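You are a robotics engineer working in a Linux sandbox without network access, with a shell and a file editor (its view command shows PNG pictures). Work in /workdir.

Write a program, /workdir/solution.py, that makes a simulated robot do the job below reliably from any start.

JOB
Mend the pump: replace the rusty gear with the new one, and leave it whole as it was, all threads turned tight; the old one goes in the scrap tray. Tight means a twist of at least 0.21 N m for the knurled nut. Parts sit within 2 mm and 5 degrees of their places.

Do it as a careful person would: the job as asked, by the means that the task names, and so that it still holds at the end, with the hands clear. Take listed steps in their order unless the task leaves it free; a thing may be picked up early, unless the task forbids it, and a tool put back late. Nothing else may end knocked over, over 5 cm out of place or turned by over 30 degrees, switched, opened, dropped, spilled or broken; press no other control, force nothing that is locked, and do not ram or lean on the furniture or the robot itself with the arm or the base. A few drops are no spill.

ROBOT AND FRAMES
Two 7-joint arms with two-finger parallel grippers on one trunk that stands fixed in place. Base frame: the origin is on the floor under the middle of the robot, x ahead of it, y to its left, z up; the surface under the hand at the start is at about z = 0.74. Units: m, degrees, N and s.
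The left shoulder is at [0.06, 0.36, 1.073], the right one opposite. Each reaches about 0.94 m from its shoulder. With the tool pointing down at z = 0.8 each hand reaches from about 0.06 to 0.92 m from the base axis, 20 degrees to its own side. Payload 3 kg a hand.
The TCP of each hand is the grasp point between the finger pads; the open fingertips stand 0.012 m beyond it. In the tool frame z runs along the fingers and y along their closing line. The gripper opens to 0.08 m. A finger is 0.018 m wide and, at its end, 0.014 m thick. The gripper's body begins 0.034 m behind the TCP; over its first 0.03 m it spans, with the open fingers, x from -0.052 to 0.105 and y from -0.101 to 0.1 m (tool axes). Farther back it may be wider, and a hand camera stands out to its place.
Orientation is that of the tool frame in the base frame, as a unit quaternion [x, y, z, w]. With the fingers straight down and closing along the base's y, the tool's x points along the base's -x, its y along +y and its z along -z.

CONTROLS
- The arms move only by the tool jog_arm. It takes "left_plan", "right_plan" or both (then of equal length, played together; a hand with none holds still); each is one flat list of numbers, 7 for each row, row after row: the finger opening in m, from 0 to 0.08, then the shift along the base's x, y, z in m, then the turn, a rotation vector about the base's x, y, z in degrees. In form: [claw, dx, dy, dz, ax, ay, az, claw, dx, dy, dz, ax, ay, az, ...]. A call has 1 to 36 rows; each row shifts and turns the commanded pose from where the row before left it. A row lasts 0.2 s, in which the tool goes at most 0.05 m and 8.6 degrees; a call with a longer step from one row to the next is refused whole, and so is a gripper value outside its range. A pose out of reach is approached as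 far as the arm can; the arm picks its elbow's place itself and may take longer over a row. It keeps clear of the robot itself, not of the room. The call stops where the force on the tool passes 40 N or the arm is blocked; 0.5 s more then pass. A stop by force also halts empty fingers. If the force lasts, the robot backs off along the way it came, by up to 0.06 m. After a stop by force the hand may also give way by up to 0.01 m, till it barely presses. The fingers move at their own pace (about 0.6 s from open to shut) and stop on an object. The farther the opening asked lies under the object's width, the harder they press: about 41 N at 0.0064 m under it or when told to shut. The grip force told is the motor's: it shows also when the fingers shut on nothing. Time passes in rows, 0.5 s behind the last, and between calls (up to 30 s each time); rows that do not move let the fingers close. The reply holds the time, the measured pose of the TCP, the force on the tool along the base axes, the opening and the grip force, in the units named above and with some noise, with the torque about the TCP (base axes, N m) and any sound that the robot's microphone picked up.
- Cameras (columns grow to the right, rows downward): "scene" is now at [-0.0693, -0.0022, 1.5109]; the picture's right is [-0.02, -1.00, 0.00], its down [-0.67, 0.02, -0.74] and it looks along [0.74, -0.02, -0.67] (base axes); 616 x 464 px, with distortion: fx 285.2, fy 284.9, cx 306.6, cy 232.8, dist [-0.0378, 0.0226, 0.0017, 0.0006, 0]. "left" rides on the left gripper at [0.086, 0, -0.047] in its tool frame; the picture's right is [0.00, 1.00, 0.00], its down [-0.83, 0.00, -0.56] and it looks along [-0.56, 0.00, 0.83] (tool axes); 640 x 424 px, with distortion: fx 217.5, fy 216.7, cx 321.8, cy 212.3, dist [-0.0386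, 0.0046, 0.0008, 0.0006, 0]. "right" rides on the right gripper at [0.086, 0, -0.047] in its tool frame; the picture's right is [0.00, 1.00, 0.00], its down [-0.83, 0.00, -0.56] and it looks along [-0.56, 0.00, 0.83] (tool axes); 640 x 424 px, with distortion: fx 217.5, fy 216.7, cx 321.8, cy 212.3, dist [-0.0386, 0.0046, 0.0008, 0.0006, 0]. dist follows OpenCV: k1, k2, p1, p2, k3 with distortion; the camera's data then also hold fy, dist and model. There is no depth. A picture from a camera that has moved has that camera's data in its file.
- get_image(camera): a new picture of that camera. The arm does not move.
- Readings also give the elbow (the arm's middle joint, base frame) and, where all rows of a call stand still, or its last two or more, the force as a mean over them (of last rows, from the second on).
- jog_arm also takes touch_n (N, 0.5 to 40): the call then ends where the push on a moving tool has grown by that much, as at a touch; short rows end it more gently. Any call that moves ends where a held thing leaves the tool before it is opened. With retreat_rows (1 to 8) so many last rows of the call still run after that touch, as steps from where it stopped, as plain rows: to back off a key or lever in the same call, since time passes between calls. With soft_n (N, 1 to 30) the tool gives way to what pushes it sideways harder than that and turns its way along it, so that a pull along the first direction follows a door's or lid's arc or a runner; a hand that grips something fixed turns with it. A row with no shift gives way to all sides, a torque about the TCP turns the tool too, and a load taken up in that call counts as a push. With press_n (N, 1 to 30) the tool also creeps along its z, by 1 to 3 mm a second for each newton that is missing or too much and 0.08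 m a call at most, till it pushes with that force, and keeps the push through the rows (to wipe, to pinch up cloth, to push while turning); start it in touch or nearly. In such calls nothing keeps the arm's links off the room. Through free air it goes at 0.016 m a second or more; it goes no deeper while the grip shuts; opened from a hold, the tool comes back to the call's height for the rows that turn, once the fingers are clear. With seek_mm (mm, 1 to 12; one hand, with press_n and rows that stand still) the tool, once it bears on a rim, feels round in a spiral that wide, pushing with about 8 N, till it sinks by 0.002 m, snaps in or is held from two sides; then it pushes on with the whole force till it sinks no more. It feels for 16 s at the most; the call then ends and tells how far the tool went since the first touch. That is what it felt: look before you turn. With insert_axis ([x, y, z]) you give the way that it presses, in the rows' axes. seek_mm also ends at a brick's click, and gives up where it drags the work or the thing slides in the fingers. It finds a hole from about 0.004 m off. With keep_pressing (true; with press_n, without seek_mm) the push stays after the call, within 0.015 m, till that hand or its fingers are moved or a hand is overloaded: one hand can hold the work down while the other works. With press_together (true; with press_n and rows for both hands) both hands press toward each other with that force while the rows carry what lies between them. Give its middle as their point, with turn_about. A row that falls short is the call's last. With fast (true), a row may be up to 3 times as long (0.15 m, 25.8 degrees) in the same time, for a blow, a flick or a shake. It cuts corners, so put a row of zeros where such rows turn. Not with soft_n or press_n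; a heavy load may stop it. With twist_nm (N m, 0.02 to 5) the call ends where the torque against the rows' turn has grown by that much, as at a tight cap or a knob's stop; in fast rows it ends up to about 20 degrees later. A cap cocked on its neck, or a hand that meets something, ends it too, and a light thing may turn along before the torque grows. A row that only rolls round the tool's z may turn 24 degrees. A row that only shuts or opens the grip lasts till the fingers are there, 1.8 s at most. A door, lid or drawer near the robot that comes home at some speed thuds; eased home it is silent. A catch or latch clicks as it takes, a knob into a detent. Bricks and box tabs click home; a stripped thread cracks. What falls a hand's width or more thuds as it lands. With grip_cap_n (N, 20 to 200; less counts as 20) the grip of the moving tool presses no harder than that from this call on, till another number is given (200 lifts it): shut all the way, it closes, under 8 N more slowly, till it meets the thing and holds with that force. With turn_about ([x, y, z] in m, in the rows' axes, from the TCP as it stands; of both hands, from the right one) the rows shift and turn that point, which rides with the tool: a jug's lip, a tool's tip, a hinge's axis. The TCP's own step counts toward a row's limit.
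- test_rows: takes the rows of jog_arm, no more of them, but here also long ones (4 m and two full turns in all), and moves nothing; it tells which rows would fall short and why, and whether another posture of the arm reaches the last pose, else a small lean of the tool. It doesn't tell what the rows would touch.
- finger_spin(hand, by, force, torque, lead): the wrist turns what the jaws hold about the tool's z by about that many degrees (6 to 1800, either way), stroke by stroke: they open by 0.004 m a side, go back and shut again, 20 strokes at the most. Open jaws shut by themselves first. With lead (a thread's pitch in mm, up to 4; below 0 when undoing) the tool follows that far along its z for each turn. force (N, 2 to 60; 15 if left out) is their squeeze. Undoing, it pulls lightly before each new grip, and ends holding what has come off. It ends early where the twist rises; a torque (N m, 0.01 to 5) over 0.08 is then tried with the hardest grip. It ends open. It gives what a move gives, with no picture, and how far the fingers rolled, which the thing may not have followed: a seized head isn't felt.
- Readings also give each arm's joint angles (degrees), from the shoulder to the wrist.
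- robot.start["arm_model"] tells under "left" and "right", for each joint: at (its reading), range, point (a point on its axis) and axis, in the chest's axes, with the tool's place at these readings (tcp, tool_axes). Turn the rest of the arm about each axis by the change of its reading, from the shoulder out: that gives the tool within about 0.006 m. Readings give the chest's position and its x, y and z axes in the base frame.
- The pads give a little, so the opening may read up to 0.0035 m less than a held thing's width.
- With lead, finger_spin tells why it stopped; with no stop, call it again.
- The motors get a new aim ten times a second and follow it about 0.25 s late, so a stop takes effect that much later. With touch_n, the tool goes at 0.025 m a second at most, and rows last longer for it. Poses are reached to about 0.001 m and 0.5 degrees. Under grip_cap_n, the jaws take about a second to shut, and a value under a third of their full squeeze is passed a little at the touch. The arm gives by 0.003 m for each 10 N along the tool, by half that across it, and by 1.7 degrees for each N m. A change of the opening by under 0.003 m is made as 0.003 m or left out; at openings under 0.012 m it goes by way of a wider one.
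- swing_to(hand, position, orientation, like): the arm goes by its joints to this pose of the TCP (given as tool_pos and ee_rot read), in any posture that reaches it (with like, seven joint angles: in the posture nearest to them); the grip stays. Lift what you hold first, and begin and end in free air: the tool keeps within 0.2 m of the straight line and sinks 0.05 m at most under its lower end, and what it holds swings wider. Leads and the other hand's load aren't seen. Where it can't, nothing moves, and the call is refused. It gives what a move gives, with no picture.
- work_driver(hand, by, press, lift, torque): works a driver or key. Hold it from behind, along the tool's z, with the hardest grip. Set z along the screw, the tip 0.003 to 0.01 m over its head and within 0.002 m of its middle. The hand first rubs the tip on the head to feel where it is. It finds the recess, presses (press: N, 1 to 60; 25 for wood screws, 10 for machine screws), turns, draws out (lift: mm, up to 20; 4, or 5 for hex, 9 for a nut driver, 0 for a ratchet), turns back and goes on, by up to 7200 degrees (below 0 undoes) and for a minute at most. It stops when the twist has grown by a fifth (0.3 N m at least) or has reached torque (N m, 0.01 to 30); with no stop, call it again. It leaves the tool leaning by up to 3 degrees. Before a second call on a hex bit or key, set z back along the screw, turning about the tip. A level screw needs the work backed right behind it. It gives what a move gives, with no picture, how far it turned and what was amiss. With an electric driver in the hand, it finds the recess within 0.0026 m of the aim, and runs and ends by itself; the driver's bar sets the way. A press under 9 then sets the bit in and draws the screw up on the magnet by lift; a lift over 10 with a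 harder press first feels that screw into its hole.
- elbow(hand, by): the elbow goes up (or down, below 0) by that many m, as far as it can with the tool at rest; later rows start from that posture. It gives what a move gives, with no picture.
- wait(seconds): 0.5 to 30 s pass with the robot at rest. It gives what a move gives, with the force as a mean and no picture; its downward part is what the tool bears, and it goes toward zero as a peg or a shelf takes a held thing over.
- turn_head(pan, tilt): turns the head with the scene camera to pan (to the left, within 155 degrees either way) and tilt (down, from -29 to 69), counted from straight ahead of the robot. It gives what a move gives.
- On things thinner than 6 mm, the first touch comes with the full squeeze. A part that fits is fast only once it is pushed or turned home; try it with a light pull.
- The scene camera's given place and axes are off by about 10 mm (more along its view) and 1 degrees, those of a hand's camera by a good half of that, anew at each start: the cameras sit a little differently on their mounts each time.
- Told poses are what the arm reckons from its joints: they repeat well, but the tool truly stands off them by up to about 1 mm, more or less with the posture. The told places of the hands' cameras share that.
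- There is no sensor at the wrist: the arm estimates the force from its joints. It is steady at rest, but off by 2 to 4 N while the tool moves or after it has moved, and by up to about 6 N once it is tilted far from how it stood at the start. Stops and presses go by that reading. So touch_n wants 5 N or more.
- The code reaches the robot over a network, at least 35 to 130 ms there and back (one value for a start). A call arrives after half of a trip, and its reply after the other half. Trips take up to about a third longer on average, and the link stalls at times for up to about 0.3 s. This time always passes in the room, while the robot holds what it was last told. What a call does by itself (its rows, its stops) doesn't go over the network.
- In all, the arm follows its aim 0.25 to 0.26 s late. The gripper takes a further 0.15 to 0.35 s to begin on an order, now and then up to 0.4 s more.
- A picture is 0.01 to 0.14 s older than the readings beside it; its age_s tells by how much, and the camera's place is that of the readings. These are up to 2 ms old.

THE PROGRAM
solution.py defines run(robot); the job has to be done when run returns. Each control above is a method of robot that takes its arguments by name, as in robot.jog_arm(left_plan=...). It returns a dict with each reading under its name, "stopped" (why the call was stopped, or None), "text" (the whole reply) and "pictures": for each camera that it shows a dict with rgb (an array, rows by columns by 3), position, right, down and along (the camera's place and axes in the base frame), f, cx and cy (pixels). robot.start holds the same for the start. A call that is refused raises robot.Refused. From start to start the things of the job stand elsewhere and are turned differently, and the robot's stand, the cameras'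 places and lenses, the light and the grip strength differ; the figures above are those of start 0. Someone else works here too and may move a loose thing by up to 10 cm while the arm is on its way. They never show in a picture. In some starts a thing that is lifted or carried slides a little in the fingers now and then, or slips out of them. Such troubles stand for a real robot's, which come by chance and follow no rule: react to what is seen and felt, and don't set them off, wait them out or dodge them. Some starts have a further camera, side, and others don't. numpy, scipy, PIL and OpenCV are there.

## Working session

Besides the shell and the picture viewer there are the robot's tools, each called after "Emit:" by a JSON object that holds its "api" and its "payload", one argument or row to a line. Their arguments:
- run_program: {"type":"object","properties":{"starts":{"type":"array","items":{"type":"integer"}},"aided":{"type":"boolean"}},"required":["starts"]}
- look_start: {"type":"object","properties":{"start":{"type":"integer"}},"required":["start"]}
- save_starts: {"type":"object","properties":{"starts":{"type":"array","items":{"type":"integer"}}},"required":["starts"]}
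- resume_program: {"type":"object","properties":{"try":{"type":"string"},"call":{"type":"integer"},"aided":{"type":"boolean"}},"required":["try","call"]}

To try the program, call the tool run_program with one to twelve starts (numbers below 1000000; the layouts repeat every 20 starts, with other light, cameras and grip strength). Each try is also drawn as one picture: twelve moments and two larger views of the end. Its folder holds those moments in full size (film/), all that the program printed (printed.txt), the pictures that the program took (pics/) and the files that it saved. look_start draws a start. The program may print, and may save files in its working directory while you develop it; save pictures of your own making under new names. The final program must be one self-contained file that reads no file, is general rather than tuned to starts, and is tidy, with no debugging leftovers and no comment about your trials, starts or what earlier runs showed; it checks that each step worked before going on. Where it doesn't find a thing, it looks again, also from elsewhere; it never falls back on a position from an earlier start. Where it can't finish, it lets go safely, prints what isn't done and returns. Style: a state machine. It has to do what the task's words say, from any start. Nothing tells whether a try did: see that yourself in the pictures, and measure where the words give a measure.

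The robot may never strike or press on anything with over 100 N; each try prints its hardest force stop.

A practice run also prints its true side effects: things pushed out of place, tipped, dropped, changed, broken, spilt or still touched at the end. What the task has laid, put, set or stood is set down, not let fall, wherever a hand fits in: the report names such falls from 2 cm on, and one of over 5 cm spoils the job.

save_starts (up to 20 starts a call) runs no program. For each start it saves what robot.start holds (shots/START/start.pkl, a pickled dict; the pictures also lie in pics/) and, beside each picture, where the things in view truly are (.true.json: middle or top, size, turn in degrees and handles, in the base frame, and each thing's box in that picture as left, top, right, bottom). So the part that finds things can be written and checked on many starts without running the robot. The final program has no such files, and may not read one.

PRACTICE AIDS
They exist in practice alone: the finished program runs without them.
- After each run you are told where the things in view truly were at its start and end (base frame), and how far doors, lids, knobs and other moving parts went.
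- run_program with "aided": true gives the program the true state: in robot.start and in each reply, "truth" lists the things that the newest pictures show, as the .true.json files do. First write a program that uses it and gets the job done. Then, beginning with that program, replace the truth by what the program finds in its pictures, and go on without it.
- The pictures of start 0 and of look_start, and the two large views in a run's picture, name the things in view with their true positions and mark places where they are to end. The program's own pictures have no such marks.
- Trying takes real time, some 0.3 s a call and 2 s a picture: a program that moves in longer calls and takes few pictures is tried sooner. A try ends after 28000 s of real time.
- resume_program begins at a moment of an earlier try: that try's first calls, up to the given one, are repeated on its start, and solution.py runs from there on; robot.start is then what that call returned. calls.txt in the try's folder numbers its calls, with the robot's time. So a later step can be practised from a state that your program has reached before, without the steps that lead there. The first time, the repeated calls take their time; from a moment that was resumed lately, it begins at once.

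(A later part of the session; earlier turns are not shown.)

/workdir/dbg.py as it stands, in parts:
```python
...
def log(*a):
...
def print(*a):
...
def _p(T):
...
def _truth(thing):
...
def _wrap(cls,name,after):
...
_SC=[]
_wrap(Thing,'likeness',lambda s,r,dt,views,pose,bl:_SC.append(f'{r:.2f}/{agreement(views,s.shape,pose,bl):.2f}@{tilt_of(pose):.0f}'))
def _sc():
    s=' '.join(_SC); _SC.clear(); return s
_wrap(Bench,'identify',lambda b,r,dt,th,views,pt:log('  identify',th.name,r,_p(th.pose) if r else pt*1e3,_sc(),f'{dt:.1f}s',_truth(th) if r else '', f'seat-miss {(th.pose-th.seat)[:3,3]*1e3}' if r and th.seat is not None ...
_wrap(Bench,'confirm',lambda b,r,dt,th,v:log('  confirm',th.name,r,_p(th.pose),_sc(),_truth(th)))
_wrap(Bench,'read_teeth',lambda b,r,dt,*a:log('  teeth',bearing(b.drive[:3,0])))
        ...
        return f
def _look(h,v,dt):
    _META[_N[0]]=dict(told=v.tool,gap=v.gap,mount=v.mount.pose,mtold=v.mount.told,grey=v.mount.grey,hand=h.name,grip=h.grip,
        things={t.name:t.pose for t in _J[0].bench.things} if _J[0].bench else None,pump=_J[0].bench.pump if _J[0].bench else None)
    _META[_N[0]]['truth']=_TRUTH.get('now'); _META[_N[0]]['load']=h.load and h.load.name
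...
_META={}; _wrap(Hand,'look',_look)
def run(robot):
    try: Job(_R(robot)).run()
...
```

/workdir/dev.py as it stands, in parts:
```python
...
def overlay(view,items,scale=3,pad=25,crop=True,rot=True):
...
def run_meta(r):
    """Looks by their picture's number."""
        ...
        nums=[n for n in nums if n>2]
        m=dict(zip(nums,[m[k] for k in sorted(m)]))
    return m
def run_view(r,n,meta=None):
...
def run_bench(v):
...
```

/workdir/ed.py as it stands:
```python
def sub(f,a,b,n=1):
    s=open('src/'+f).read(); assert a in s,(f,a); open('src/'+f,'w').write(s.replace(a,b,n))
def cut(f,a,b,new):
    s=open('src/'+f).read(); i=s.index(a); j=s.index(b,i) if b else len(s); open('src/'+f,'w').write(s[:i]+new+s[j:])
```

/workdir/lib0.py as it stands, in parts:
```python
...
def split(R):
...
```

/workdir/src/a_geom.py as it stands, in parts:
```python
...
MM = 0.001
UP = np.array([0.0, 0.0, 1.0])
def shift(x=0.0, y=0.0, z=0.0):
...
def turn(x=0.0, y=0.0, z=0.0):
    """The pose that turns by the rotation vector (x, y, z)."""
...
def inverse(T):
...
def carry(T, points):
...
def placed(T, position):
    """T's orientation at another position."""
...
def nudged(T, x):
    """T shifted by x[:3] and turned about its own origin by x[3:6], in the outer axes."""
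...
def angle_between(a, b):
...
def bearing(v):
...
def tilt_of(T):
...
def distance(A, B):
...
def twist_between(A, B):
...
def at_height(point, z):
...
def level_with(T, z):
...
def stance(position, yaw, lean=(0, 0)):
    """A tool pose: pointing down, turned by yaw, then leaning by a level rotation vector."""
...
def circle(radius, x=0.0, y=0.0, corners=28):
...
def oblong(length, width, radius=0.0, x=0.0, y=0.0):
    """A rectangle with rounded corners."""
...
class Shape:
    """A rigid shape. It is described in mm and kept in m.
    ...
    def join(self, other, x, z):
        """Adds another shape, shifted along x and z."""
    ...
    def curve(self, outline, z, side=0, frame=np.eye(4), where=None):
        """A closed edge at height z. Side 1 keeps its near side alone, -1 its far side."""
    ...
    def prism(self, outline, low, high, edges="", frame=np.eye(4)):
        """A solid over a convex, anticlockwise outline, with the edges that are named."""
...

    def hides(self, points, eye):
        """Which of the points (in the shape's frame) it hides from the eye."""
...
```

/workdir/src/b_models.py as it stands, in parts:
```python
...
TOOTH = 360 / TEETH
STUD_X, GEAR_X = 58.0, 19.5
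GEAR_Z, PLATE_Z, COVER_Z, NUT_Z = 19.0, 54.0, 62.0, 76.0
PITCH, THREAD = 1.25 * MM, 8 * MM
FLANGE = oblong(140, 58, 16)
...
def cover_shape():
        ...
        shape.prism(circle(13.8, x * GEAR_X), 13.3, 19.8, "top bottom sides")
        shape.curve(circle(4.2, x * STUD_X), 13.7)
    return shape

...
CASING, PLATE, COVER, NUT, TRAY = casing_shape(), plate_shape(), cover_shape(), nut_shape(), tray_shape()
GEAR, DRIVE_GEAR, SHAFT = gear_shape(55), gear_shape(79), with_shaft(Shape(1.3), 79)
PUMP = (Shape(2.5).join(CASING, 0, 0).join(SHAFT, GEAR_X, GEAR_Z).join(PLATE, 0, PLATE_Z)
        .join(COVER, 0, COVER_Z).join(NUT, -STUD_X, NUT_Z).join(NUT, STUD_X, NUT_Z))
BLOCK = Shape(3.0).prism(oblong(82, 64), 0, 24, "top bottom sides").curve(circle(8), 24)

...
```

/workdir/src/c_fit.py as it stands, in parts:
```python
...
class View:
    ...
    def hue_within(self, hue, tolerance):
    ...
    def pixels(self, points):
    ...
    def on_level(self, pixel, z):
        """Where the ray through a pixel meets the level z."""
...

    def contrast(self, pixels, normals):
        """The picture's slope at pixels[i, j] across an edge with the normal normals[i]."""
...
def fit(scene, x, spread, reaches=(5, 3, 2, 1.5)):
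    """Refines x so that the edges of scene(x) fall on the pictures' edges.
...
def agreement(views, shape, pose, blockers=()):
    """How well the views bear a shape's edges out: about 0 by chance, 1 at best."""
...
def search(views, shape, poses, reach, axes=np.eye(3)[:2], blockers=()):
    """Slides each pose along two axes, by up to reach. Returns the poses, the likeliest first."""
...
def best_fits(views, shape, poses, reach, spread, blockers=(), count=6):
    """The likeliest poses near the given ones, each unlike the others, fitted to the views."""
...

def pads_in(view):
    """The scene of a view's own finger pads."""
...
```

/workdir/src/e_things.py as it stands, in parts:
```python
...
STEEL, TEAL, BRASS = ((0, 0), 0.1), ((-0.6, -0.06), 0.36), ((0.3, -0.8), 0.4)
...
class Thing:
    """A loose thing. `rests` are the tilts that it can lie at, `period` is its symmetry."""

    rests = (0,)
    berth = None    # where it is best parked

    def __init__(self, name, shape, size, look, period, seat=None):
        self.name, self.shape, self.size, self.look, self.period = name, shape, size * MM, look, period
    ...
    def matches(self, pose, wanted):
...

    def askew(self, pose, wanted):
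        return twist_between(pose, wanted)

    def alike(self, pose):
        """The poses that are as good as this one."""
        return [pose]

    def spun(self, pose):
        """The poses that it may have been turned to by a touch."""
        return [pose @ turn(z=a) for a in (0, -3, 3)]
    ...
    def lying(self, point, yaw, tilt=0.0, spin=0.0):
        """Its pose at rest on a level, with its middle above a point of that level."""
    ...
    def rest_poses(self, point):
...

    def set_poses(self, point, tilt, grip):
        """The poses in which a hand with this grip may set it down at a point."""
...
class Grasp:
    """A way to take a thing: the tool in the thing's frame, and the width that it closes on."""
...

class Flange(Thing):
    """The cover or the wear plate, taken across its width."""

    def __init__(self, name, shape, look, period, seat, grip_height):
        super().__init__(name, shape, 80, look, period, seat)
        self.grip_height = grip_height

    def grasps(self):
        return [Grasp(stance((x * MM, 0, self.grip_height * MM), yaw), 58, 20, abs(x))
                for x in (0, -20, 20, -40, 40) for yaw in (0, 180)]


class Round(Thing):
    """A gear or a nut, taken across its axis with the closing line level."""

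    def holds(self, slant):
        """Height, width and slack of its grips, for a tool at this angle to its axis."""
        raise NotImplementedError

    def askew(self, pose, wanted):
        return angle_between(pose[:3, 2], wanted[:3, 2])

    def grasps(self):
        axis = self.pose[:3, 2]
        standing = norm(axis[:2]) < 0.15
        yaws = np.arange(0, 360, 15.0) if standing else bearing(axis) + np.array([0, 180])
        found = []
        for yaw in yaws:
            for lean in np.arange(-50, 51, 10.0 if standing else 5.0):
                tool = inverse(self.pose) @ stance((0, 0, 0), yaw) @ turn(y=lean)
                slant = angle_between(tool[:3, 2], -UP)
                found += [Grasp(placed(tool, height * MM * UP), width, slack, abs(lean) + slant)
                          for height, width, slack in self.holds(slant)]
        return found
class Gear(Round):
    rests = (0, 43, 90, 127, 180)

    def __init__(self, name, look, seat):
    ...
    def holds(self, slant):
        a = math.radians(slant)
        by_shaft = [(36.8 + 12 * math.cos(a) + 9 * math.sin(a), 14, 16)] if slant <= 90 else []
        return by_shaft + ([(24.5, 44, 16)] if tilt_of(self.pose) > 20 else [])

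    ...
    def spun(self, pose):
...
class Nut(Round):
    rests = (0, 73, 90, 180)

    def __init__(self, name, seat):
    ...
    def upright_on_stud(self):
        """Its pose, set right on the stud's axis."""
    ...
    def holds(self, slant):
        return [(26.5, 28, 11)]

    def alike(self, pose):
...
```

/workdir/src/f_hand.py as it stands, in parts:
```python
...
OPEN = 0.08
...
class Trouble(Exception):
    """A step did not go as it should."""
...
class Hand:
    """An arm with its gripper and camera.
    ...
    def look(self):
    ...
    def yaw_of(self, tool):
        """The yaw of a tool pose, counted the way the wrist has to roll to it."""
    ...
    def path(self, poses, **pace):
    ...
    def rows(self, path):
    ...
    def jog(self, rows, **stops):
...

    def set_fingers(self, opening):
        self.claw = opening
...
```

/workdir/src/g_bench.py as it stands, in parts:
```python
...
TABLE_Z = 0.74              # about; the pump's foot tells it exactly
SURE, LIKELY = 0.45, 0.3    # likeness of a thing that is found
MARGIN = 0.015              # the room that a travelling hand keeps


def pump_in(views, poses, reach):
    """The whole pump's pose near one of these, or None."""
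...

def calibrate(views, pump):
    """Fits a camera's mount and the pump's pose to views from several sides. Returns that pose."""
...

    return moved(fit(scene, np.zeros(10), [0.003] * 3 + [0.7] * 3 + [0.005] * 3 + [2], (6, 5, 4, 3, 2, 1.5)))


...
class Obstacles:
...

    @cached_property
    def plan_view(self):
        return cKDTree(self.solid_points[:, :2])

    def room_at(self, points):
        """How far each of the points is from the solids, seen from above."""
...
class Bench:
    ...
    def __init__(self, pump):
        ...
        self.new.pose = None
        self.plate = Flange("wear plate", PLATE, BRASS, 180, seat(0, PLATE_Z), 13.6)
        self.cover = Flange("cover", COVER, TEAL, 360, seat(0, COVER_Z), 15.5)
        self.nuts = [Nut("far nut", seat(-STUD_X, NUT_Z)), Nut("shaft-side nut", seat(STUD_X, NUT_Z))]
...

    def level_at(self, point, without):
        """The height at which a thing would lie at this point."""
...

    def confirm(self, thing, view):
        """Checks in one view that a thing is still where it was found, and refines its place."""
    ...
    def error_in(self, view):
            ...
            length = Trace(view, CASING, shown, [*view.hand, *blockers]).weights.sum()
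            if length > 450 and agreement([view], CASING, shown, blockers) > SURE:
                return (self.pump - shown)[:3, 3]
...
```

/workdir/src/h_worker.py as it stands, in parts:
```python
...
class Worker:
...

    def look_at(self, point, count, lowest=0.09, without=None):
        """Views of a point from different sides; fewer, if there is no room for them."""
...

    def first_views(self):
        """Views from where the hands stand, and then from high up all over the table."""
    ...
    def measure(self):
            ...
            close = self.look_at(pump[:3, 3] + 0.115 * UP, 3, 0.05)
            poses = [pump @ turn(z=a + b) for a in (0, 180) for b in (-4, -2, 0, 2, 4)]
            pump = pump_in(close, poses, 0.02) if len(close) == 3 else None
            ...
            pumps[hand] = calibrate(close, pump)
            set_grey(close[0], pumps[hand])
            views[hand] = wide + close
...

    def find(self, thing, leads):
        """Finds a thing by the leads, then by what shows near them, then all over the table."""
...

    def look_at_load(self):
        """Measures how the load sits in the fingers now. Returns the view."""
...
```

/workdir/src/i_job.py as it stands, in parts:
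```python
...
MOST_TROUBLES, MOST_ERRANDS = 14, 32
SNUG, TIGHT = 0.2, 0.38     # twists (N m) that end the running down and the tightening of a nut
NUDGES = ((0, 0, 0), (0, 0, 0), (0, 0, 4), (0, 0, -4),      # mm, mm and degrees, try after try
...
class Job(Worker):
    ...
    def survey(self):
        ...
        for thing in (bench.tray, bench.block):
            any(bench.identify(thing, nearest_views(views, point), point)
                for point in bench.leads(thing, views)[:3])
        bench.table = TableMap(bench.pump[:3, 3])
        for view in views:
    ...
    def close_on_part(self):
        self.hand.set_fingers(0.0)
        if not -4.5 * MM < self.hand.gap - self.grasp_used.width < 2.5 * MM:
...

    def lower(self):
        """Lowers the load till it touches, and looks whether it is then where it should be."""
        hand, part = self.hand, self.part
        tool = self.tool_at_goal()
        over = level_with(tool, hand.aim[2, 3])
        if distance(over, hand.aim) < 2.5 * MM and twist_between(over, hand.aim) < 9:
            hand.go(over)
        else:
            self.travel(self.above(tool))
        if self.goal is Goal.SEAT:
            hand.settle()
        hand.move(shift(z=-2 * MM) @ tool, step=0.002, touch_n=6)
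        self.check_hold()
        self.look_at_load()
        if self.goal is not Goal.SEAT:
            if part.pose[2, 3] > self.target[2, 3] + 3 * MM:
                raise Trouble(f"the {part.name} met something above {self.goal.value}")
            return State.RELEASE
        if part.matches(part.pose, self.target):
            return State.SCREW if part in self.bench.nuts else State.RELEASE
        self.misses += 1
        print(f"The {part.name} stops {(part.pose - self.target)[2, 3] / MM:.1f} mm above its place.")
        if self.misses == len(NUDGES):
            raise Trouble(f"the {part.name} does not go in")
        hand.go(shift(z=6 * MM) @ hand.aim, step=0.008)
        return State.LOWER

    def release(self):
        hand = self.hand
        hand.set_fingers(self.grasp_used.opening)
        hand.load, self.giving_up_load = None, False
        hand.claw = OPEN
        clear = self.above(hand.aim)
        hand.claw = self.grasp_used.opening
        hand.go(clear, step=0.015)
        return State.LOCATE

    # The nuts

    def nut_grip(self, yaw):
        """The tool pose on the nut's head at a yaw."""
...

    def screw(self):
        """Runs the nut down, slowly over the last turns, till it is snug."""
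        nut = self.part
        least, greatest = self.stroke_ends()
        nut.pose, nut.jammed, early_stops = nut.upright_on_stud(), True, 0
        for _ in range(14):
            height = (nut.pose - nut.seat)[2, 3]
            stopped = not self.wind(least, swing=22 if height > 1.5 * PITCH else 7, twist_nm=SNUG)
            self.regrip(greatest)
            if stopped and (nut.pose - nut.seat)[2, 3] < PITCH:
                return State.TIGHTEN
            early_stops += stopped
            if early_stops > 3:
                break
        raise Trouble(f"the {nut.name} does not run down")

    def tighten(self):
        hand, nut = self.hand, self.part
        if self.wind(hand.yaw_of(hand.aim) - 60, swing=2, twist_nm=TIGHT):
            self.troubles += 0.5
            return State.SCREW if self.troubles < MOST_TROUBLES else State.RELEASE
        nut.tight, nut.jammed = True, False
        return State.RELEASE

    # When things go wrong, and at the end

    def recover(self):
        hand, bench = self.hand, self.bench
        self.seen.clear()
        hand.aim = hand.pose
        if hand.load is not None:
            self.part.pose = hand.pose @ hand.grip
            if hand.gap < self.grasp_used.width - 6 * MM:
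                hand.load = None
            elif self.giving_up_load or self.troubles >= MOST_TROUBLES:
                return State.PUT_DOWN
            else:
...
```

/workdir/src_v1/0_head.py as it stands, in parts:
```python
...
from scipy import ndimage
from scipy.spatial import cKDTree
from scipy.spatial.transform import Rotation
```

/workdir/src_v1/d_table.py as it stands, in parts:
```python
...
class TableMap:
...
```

```bash
cd /workdir && python3 - <<'E'
from ed import *
# models
sub('b_models.py','''        shape.curve(circle(4.2, x * STUD_X), 13.7)
''','''        shape.curve(circle(4.2, x * STUD_X), 13.7).curve(circle(4.2, x * STUD_X), 0.2)
        shape.curve(circle(7.3, x * GEAR_X), 0.2)
''')
sub('b_models.py','''BLOCK = Shape''','''BODY = Shape(2.5).prism(FLANGE, 8.5, 54)
BLOCK = Shape''')
sub('a_geom.py','''    def hides(self''','''    @cached_property
    def corners(self):
        return self.skin[ConvexHull(self.skin).vertices]

    def hides(self''')
sub('0_head.py','from scipy.spatial import cKDTree','from scipy.optimize import minimize\nfrom scipy.spatial import ConvexHull, cKDTree')

# fitting
sub('c_fit.py','''    def contrast(self''','''    def silhouette(self, shape, pose):
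        """A mask of the pixels within a shape's convex outline."""
        outline = cv2.convexHull((self.pixels(carry(pose, shape.corners)) * 8).astype(np.int32))
        return cv2.fillConvexPoly(np.zeros(self.size[::-1], np.uint8), outline, 1, shift=3)

    def contrast(self''')
sub('c_fit.py','''def pads_in(view):''','''def covering(views, evidence, shape, pose):
    """Moves a shape from a pose to where its silhouettes cover most of the evidence."""
    def moved(x):
        return nudged(pose, x * [MM, MM, MM, 1, 1, 1])

    def loss(x):
        return -sum(cv2.sumElems(cv2.copyTo(weights, view.silhouette(shape, moved(x))))[0]
                    for view, weights in zip(views, evidence))

    x = np.zeros(6)
    for size in (20, 8):
        simplex = x + size * np.r_[np.zeros((1, 6)), np.eye(6)]
        x = minimize(loss, x, method="Nelder-Mead",
                     options=dict(initial_simplex=simplex, xatol=0.4, fatol=20, maxfev=400)).x
    return moved(x)


def pads_in(view):''')

# things
sub('e_things.py','''    def set_poses(self''','''    def tumbled(self, views, points, pump):
        """Sets of poses at any tilt near points of the levels that it may have fallen on."""
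        return []

    def set_poses(self''')
cut('e_things.py','class Flange','class Round','''class Flange(Thing):
    """The cover or the wear plate, taken across its width."""

    lead_in = 16 * MM

    def __init__(self, name, shape, look, period, seat, grip_height, rests):
        super().__init__(name, shape, 80, look, period, seat)
        self.grip_height, self.rests = grip_height, rests

    def grasps(self):
        return [Grasp(stance((x * MM, 0, (self.grip_height + higher) * MM), yaw), 58, slack,
                      abs(x) + 30 * higher)
                for x in (0, -20, 20, -40, 40) for yaw in (0, 180) for higher, slack in ((0, 20), (2, 10))]

    def tumbled(self, views, points, pump):
        evidence = []
        for view in views:
            mask, body = self.mask(view), view.silhouette(BODY, pump) > 0
            on_body = np.where(mask, 0.15 if self.look is TEAL else 1, -0.4)
            evidence.append(np.where(body, on_body, 2 * mask - 1).astype(np.float32))
        ways = [turn(z=yaw) @ turn(x=tilt) for yaw in range(0, self.period, 180) for tilt in self.rests]
        for point in points:
            for yaw in range(0, 180, 45):
                pose = covering(views, evidence, self.shape, self.lying(point, yaw))
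                middle = shift(*self.shape.middle)
                yield [pose @ middle @ way @ turn(z=a) @ inverse(middle) for way in ways for a in (0, -2, 2)], 0.008


''')
sub('e_things.py','''    def askew(self, pose, wanted):
        return angle_between(pose[:3, 2], wanted[:3, 2])
''','''    def askew(self, pose, wanted):
        return angle_between(pose[:3, 2], wanted[:3, 2])

    def tumbled(self, views, points, pump):
        tilts = [(yaw, tilt) for tilt in range(6, 180, 12)
                 for yaw in np.arange(0, 360, 12 / math.sin(math.radians(tilt)))]
        for point in points:
            yield [self.lying(point, yaw, tilt, spin) for yaw, tilt in tilts for spin in self.spins], 0.025
''')
sub('e_things.py','''                found += [Grasp(placed(tool, height * MM * UP), width, slack, abs(lean) + slant)
''','''                back = shift(z=-3.5 * MM * (slant > 30))
                found += [Grasp(placed(tool, height * MM * UP) @ back, width, slack, abs(lean) + slant)
''')
sub('e_things.py','''    rests = (0, 43, 90, 127, 180)
''','''    rests, spins, lead_in = (0, 43, 90, 127, 180), (0, TOOTH / 2), 16 * MM
''')
sub('e_things.py','''    rests = (0, 73, 90, 180)
''','''    rests, spins, lead_in = (0, 73, 90, 180), (0,), 0
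''')
sub('e_things.py','''        return [(26.5, 28, 11)]
''','''        return [(26.5, 28, 11)] + ([(5.5, 16, 20)] if slant > 110 else [])
''')
sub('e_things.py','''        by_shaft = [(36.8 + 12 * math.cos(a) + 9 * math.sin(a), 14, 16)] if slant <= 90 else []
''','''        by_shaft = [(36.8 + (12 - 3.5 * (slant > 30)) * math.cos(a) + 9 * math.sin(a), 14, 16)] * (slant <= 90)
''')
sub('e_things.py','''    """A loose thing. `rests` are the tilts that it can lie at, `period` is its symmetry."""
''','''    """A loose thing.

    `rests` are the tilts that it can lie at, `period` is its symmetry,
    and `lead_in` the height over its seat from which the pump guides it.
    """
''')

# bench
sub('g_bench.py','seat(0, PLATE_Z), 13.6)','seat(0, PLATE_Z), 13.6, (0,))')
sub('g_bench.py','seat(0, COVER_Z), 15.5)','seat(0, COVER_Z), 15.5, (0, 180))')
cut('g_bench.py','def pump_in(','def calibrate','''def pump_near(views, poses, reach):
    """The whole pump's likeliest pose near one of these."""
    found = best_fits(views, PUMP, poses, reach, [0.01, 0.01, 0.002, 0.01, 0.01, 4], count=3)
    return max(found, key=lambda pose: agreement(views, PUMP, pose))


def spot_pump(view):
    """The whole pump's pose from one view, or None."""
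    middle = view.on_level(view.centre, TABLE_Z + 0.05)
    for point in spots([view], [view.hue_within(*TEAL)], middle, 0.6, 0.09, ())[:4]:
        poses = [shift(*at_height(point, TABLE_Z)) @ turn(z=yaw) for yaw in range(0, 360, 5)]
        pump = pump_near([view], poses, 0.04)
        if agreement([view], PUMP, pump) > LIKELY:
            return pump
    return None


''')
sub('g_bench.py','''    return moved(fit(scene, np.zeros(10), [0.003] * 3 + [0.7] * 3 + [0.005] * 3 + [2], (6, 5, 4, 3, 2, 1.5)))
''','''    spread = [0.003] * 3 + [0.7] * 3 + [0.005] * 3 + [2]
    found = moved(fit(scene, np.zeros(10), spread, (6, 5, 4, 3, 2, 1.5)))
    return max(found, found @ turn(z=180), key=lambda pose: agreement(
        views, SHAFT, pose @ shift(GEAR_X * MM, 0, GEAR_Z * MM), [(PUMP, pose)]))
''')
cut('g_bench.py','    def level_at(','    def confirm(','''    def levels_at(self, point, without):
        """A point on each of the levels that a thing may lie on near this point, the nearest first."""
        tops = [(self.table.z, 0.0)]
        for shape, T in [(BODY, self.pump), (BASE, self.pump), *self.solids(without)[2:]]:
            skin = carry(T, shape.skin)
            top = skin[:, 2].min() + 4 * MM if shape is TRAY else np.quantile(skin[:, 2], 0.75)
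            if shape not in (GEAR, NUT):
                tops.append((top, norm((skin - point)[:, :2], axis=1).min()))
        tops = sorted((gap > 5 * MM, -z) for z, gap in tops if gap < 0.025)
        return [at_height(point, -z) for _, z in tops[:3]]

    def guesses(self, thing, views, point):
        """Sets of poses that a thing near this point may have, and how far they may be off."""
        if thing.pose is not None and norm((thing.middle - point)[:2]) < 0.02:
            yield thing.spun(thing.pose), 0.008
        if thing.seat is not None and norm((thing.seat[:3, 3] - point)[:2]) < 0.03:
            yield [pose @ shift(z=z * MM) for pose in thing.spun(thing.seat) for z in range(0, 36, 2)], 0.004
        points = self.levels_at(point, thing)
        for level in points:
            yield thing.rest_poses(level), 0.015 + thing.size / 3
        yield from thing.tumbled(views, points, self.pump)

    def is_possible(self, thing, pose):
        """Whether a thing can be at a pose: not sunk in the table, nor where its twin is."""
        return (carry(pose, thing.shape.skin)[:, 2].min() > self.table.z - 3 * MM
                and not any(shape is thing.shape and distance(T, pose) < 0.012
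                            for shape, T in self.solids(thing)))

    def identify(self, thing, views, point):
        """The likeliest pose of a thing near a point in the views, with its likeness."""
        blockers, best, found = self.solids(thing), 0, None
        for poses, reach in self.guesses(thing, views, point):
            for pose in best_fits(views, thing.shape, poses, reach, [0.004, 0.004, 0.003, 3, 3, 6], blockers):
                likeness = thing.likeness(views, pose, blockers)
                if likeness > best and self.is_possible(thing, pose):
                    best, found = likeness, pose
            if best > SURE:
                break
        return found, best

    def note(self, thing, pose):
        """Takes note of a thing's pose; if that is all but flat on the table, as exactly so."""
        if thing.pose is not None and thing.period == 180 and twist_between(pose, thing.pose) > 90:
            pose = pose @ turn(z=180)
        if tilt_of(pose) < 2.5 and abs(pose[2, 3] - self.table.z) < 2 * MM:
            pose = thing.lying(at_height(carry(pose, thing.shape.middle), self.table.z), bearing(pose[:3, 0]))
        thing.pose = pose

''')
sub('b_models.py','''BODY = Shape(2.5).prism(FLANGE, 8.5, 54)
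''','''BASE, BODY = Shape(2.5).prism(oblong(200, 104), 0, 8.5), Shape(2.5).prism(FLANGE, 8.5, 54)
''')

# worker
cut('h_worker.py','    def look_at(self','    def first_views','''    def look_at(self, point, count, lowest=0.09, without=None, earlier=()):
        """Views of a point from new sides; fewer, if there is no room for them."""
        self.hand.claw, views = OPEN, []
        for _ in range(count):
            tool = self.bench.viewpoint(self.hand, point, [*earlier, *views], lowest, without)
            if tool is not None:
                self.travel(tool)
                views.append(self.look())
        return views

    def study(self, point, lowest, without, earlier=()):
        """Two views of a point, by the other hand if the point is far from this one."""
        def span(hand):
            return norm((point - hand.shoulder)[:2])

        if span(self.hand) > 0.82:
            self.take_over(min(self.hands, key=span))
        return self.look_at(point, 2, lowest, without, earlier)

''')
cut('h_worker.py','''            poses = [pump @ turn(z=a + b)''','''            set_grey(close[0]''','''            if len(close) == 3:
                pump = calibrate(close, pump_near(close, [pump @ turn(z=a) for a in range(-4, 5, 2)], 0.02))
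            if len(close) < 3 or agreement(close, PUMP, pump) < LIKELY:
                raise Trouble("the pump does not show from close by")
            pumps[hand] = pump
''')
cut('h_worker.py','    def find(self','    def look_at_load','''    def follow_lead(self, thing, point):
        """Looks for a thing near a point, and once more if in doubt. Returns if found, and the views."""
        bench = self.bench
        views = self.study(point, 0.08, thing)
        pose, likeness = bench.identify(thing, views, point) if views else (None, 0)
        if HINT < likeness < SURE:
            point = carry(pose, thing.shape.middle)
            views += self.study(point, 0.08, thing, views)
            pose, likeness = bench.identify(thing, views[-3:], point)
        if likeness > DOUBTFUL:
            bench.note(thing, pose)
            for view in views:
                bench.table.add(view, bench.solids())
        return likeness > DOUBTFUL, views

    def find(self, thing, leads):
        """Finds a thing by the leads, then by what shows near them, then all over the table."""
        bench, lookouts, visited = self.bench, self.lookouts(), []
        while (leads or lookouts) and len(visited) < 12:
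            if leads:
                point = leads.pop(0)
                found, views = self.follow_lead(thing, point)
                if found:
                    return
                visited.append(point)
            else:
                point = lookouts.pop(0)
                views = self.study(point, 0.16, thing)
            if views:
                leads += [p for p in bench.leads(thing, views) if norm((p - point)[:2]) < 0.25][:2]
            leads = [p for p in leads if all(norm((p - q)[:2]) > 0.015 for q in visited)]
        raise Trouble(f"the {thing.name} is not to be found")

''')
sub('g_bench.py','''SURE, LIKELY = 0.45, 0.3    # likeness of a thing that is found
''','''SURE, DOUBTFUL, LIKELY, HINT = 0.5, 0.38, 0.3, 0.2     # degrees of likeness
''')
sub('g_bench.py','shown, blockers) > SURE','shown, blockers) > DOUBTFUL')

# hand
cut('f_hand.py','    def set_fingers',None,'''    def set_fingers(self, *openings):
        """Takes the fingers through the openings; a jolt on the way is no reason to give up."""
        self.claw, rows = openings[-1], [[opening] + [0] * 6 for opening in openings]
        try:
            self.jog(rows)
        except Trouble:
            self.jog(rows)

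    def let_go(self, opening):
        """Takes the push off what is held, and opens."""
        self.load = None
        if distance(self.pose, self.aim) > 0.7 * MM:
            self.move(self.pose)
        self.set_fingers(opening)
''')

# job
sub('i_job.py','''            any(bench.identify(thing, nearest_views(views, point), point)
                for point in bench.leads(thing, views)[:3])
''','''            for point in bench.leads(thing, views)[:3]:
                pose, likeness = bench.identify(thing, nearest_views(views, point), point)
                if likeness > LIKELY:
                    bench.note(thing, pose)
                    break
''')
sub('i_job.py','self.hand.set_fingers(0.0)','self.hand.set_fingers(self.grasp_used.width - 0.5 * MM, 0.0)')
cut('i_job.py','    def lower(self','    # The nuts','''    def lower(self):
        """Lowers the load till it touches, and looks whether it is then where it should be."""
        hand, part = self.hand, self.part
        tool = self.tool_at_goal()
        self.travel(self.above(tool))
        if self.goal is Goal.SEAT:
            hand.settle()
        hand.move(shift(z=-2 * MM) @ tool, step=0.002, touch_n=6)
        for _ in range(3):
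            if self.goal is Goal.SEAT and 1.2 * MM < (hand.pose - tool)[2, 3] < part.lead_in:
                hand.move(level_with(hand.aim, tool[2, 3] - 2 * MM), step=0.002, touch_n=10)
        self.check_hold()
        self.look_at_load()
        height = (part.pose - self.target)[2, 3]
        if self.goal is not Goal.SEAT:
            if height > 4 * MM:
                raise Trouble(f"the {part.name} met something above {self.goal.value}")
            return State.RELEASE
        if part in self.bench.nuts and part.matches(part.pose, self.target):
            return State.SCREW
        if part.on_pump and height < part.lead_in / 3:
            return State.RELEASE
        self.misses += 1
        print(f"The {part.name} stops {height / MM:.1f} mm above its place.")
        if self.misses == len(NUDGES):
            raise Trouble(f"the {part.name} does not go in")
        hand.go(self.above(hand.aim), step=0.008)
        return State.LOWER

    def release(self):
        hand = self.hand
        hand.let_go(self.grasp_used.opening)
        self.giving_up_load = False
        hand.claw = OPEN
        clear = self.above(hand.aim)
        hand.claw = self.grasp_used.opening
        hand.go(clear, step=0.015)
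        return State.LOCATE

''')
sub('i_job.py','if part.on_pump and height < part.lead_in / 3:','if part not in self.bench.nuts and part.on_pump and height < 5 * MM:')
sub('i_job.py','''        hand.set_fingers(self.grasp_used.opening)
        hand.load = None
        hand.go(over''','''        hand.let_go(self.grasp_used.opening)
        hand.go(over''')
cut('i_job.py','    def screw(self','    # When things go wrong','''    def screw(self):
        """Runs the nut down, slowly over the last turns, till it is snug."""
        nut = self.part
        least, greatest = self.stroke_ends()
        nut.pose, early_stops = nut.upright_on_stud(), 0
        for _ in range(14):
            if (nut.pose - nut.seat)[2, 3] > 1.7 * PITCH:
                stopped = not self.wind(least, swing=22, twist_nm=TIGHT)
            else:
                stopped = not self.wind(least, swing=7, twist_nm=SNUG)
            self.regrip(greatest)
            if stopped and (nut.pose - nut.seat)[2, 3] < PITCH:
                return State.TIGHTEN
            early_stops += stopped
            if early_stops > 3:
                break
        nut.jammed = True
        raise Trouble(f"the {nut.name} does not run down")

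    def tighten(self):
        """Turns the nut slowly against its seat, till from a new grip it hardly gives any more."""
        hand, greatest = self.hand, self.stroke_ends()[1]
        for check in (False, True, True, True):
            start = hand.yaw_of(hand.aim)
            stopped = not self.wind(start - 120, swing=2, twist_nm=TIGHT)
            if check and stopped and start - hand.yaw_of(hand.aim) < 30:
                self.part.tight = True
                return State.RELEASE
            self.regrip(greatest)
        raise Trouble(f"the {self.part.name} does not get tight")

''')
sub('i_job.py','SNUG, TIGHT = 0.2, 0.38 ','SNUG, TIGHT = 0.25, 0.4 ')
sub('i_job.py','''            if hand.gap < self.grasp_used.width - 6 * MM:
                hand.load = None
''','''            if hand.gap < self.grasp_used.width - 6 * MM:
                hand.load, below = None, bench.levels_at(self.part.middle, self.part)[0]
                self.part.pose = level_with(self.part.pose, min(below[2], self.part.pose[2, 3]))
''')

s=open('dbg.py').read()
a=s.index("_wrap(Bench,'identify'");b=s.index("_wrap(Bench,'confirm'")
s=s[:a]+'''def _ident(b,r,dt,th,views,pt):
    old=th.pose; th.pose=r[0]; _META.setdefault('identify',[]).append((th.name,[v.n for v in views],pt,old))
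    log('  identify',th.name,f'{r[1]:.2f}','near',pt*1e3,_p(th.pose) if r[1] else '',_sc(),f'{dt:.1f}s',_truth(th), f'seat-miss {(th.pose-th.seat)[:3,3]*1e3}' if r[1] and th.seat is not None and th.on_pump else ''); th.pose=old
_wrap(Bench,'identify',_ident)
'''+s[b:]
s=s.replace("""_SC.append(f'{r:.2f}/{agreement(views,s.shape,pose,bl):.2f}@{tilt_of(pose):.0f}')""","""_SC.append(f'{r:.2f}@{tilt_of(pose):.0f}')""").replace("s=' '.join(_SC);","s=' '.join(sorted(_SC)[::-1][:3] if len(_SC)>3 else _SC);")
s=s.replace("def _look(h,v,dt):\n","def _look(h,v,dt):\n    v.n=_N[0]\n")
s=s.replace("def run(robot):",'''DROP=0.0
_rng=np.random.default_rng(); _ga=Hand.go_along; _INCARRY=[0]; _DROPS=[0]
def _go_along(h,path):
    if _INCARRY[0] and h.load is not None and _DROPS[0]<7 and _rng.random()<DROP:
        _DROPS[0]+=1; k=_rng.integers(2,max(3,len(path)-3)); path=path[:k+4]; rows=h.rows(path); h.aim=path[-1]
        for r in rows[k:]: r[0]=min(OPEN,h.gap+0.008)
        log('DROP',h.load.name,_p(path[k]@h.grip)); h.jog(rows); h.jog([[0.0]+[0]*6]); raise Trouble('dropped for a test')
    return _ga(h,path)
Hand.go_along=_go_along
_carry=Job.carry
def _c(self):
    _INCARRY[0]=1
    try: return _carry(self)
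    finally: _INCARRY[0]=0
Job.carry=_c
def run(robot):''')
open('dbg.py','w').write(s)
s=open('dev.py').read()
s=s.replace("""        m=dict(zip(nums,[m[k] for k in sorted(m)]))
    return m""","""        ids=m.pop('identify',[]); to=dict(zip(sorted(m),nums))
        IDS[r]=[(a,[to[n] for n in ns],p,o) for a,ns,p,o in ids]
        m=dict(zip(nums,[m[k] for k in sorted(m)]))
    return m
IDS={}""")
open('dev.py','w').write(s)
E
./build.sh dbg
cat > t_x.py <<'E'
from dev import *
np.set_printoptions(precision=1,suppress=True,linewidth=190)
r='014'; M=run_meta(r); print([n for n in M if n>490])
E
python3 t_x.py; grep -a 'identify\|>> \|pic' runs/014_start2/log.txt | awk '$1>760' | cut -c1-150 | head -30
```

```text
2061 lines
[494, 498, 500, 504, 507, 510, 514, 517, 520, 523, 526, 529, 543, 545, 549, 553, 555, 558, 563, 567, 571, 575, 578, 582, 585, 589, 593, 595, 597, 601, 603, 605, 607, 610, 612, 614, 618, 620, 624, 626, 628, 633, 635, 639, 641, 643, 649, 651, 654, 659, 663, 666, 670, 674, 678, 680, 684, 686, 690, 694, 700, 702]
 763.9    pic 411 right
 776.0    pic 418 right
 780.8    pic 420 right
 780.8   identify new gear True (630.3,-119.3,758.8) tilt 0.5 yaw 20.2 0.72/0.72@0 0.2s  | truth-est [-0.4  0.4  0.8] tilt 0 yaw 76.0 seat-miss [ 0.3 
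 785.6    pic 422 right
 789.1    pic 424 right
 789.1   identify wear plate True (450.8,-198.8,738.8) tilt 0.0 yaw 120.8 0.37/0.37@0 0.79/0.79@0 -0.01/-0.01@1 0.14/0.14@1 0.08/0.08@1 0.10/0.10@1 0.
 789.1 >> Trouble in PLAN: no hand can take the wear plate as it lies
 795.3    pic 427 right
 801.1    pic 430 right
 801.1   identify wear plate True (451.1,-198.2,739.5) tilt 0.5 yaw 121.0 0.77/0.77@1 0.1s  | truth-est [-0.   0.2  0.4] tilt 180 yaw -59.0 
 801.1 >> Trouble in PLAN: no hand can take the wear plate as it lies
 808.2    pic 434 right
 813.0    pic 436 right
 813.0   identify wear plate True (450.9,-198.5,739.2) tilt 0.4 yaw 121.0 0.77/0.77@0 0.1s  | truth-est [0.1 0.5 0.7] tilt 180 yaw -59.0 
 813.0 >> Trouble in PLAN: no hand can take the wear plate as it lies
 820.1    pic 440 right
 826.9    pic 444 right
 826.9   identify wear plate True (451.2,-198.4,739.1) tilt 0.4 yaw 120.9 0.78/0.78@0 0.1s  | truth-est [-0.1  0.4  0.8] tilt 180 yaw -59.0 
 826.9 >> Trouble in PLAN: no hand can take the wear plate as it lies
 834.1    pic 448 right
 838.9    pic 450 right
 838.9   identify wear plate True (450.7,-198.6,739.4) tilt 0.8 yaw 120.9 0.75/0.75@1 0.1s  | truth-est [0.3 0.6 0.5] tilt 180 yaw -59.0 
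 838.9 >> Trouble in PLAN: no hand can take the wear plate as it lies
 846.1    pic 454 right
 851.9    pic 457 right
 851.9   identify wear plate True (450.8,-198.2,739.1) tilt 0.3 yaw 120.9 0.77/0.77@0 0.1s  | truth-est [0.2 0.2 0.8] tilt 180 yaw -59.0 
 851.9 >> Trouble in PLAN: no hand can take the wear plate as it lies
 858.0    pic 460 right
 863.8    pic 463 right
```

```bash
cd /workdir && cat > t_id.py <<'E'
# t_id.py run thing n1,n2,.. [x,y,z mm]
from dev import *
np.set_printoptions(precision=1,suppress=True,linewidth=190)
r=sys.argv[1]; M=run_meta(r); ims=[]
for arg in sys.argv[3:]:
    ns,_,pt=arg.partition('@'); ns=[int(n) for n in ns.split(',')]
    V=[run_view(r,n,M) for n in ns]; b=run_bench(V[-1]); th=[t for t in b.things if sys.argv[2] in t.name][0]
    if pt: pt=np.array([float(x) for x in pt.split(',')])*MM
    else:
        c=[x for x in IDS[r] if x[1]==ns]; pt=c[0][2] if c else b.leads(th,V)[0]
    t=time.time(); pose,l=b.identify(th,V,pt); print(ns,pt*1e3,round(l,2),pose is not None and (carry(pose,th.shape.middle)*1e3,round(tilt_of(pose),1)),round(time.time()-t,1),'s')
    for v in V[:2]:
        c=v.pixels(pt[None])[0]; im=overlay(v,[(th.shape,pose,[*v.hand,*b.solids(th)])] if pose is not None else [],scale=2,crop=False,rot=False)
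        x0=int(np.clip(c[0]*2-320,0,640)); y0=int(np.clip(c[1]*2-240,0,848-480)); ims.append(cv2.rotate(im[y0:y0+480,x0:x0+640],cv2.ROTATE_180))
ims=[cv2.resize(i,(480,360),interpolation=cv2.INTER_AREA) for i in ims]
while len(ims)%4 and len(ims)>2: ims.append(0*ims[0])
cv2.imwrite('/tmp/v.png',np.vstack([np.hstack(ims[i:i+4]) for i in range(0,len(ims),4)]))
E
python3 - <<'E'
from dev import *
M=run_meta('014'); import pickle; K=sorted(pickle.load(open('runs/014_start2/meta.pkl','rb'))); to=dict(zip(K,M))
import re
L=open('runs/014_start2/log.txt').read().split('\n'); last=[]
for l in L:
    m=re.search(r'pic (\d+)',l)
    if m and int(m[1]) in to: last.append(to[int(m[1])])
    if 'identify wear plate False' in l or 'Trouble in CARRY' in l: print(last[-2:],l[:75])
E
```

```text
[301, 305]  505.8 >> Trouble in CARRY: the right hand was stopped: stopped in row 7 (r
[319, 323]  521.4   identify wear plate False [ 567.5 -230.2  847.4] 0.01/0.05@1 0.00/
[368, 373]  630.0 >> Trouble in CARRY: the right hand was stopped: stopped in row 4 (r
[526, 529]  906.2 >> Trouble in CARRY: the right hand was stopped: stopped in row 14 (
[543, 545]  919.9   identify wear plate False [629.5 -98.9 858.1] 0.05/0.10@1 0.16/0.7
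[549, 553]  939.5   identify wear plate False [ 526.  -103.4  744.2] 0.09/0.09@1 0.05/
[571, 575]  985.5   identify wear plate False [514.  -79.4 744.2] 0.06/0.06@1 0.03/0.0
[585, 589] 1015.3   identify wear plate False [ 526.  -119.4  744.2] 0.04/0.04@0 0.08/
[597, 601] 1047.0   identify wear plate False [510.  -99.4 744.2] 0.08/0.08@2 0.01/0.0
[624, 626] 1112.0   identify wear plate False [629.5 -98.9 858.1] 0.05/0.11@1 0.18/0.6
[628, 633] 1129.6   identify wear plate False [ 526.  -111.4  744.2] 0.16/0.16@1 0.00/
[641, 643] 1153.5   identify wear plate False [526.  -91.4 744.2] 0.01/0.02@0 0.07/0.0
[670, 674] 1223.6   identify wear plate False [ 530.  -139.4  744.2] 0.02/0.07@0 0.19/
```

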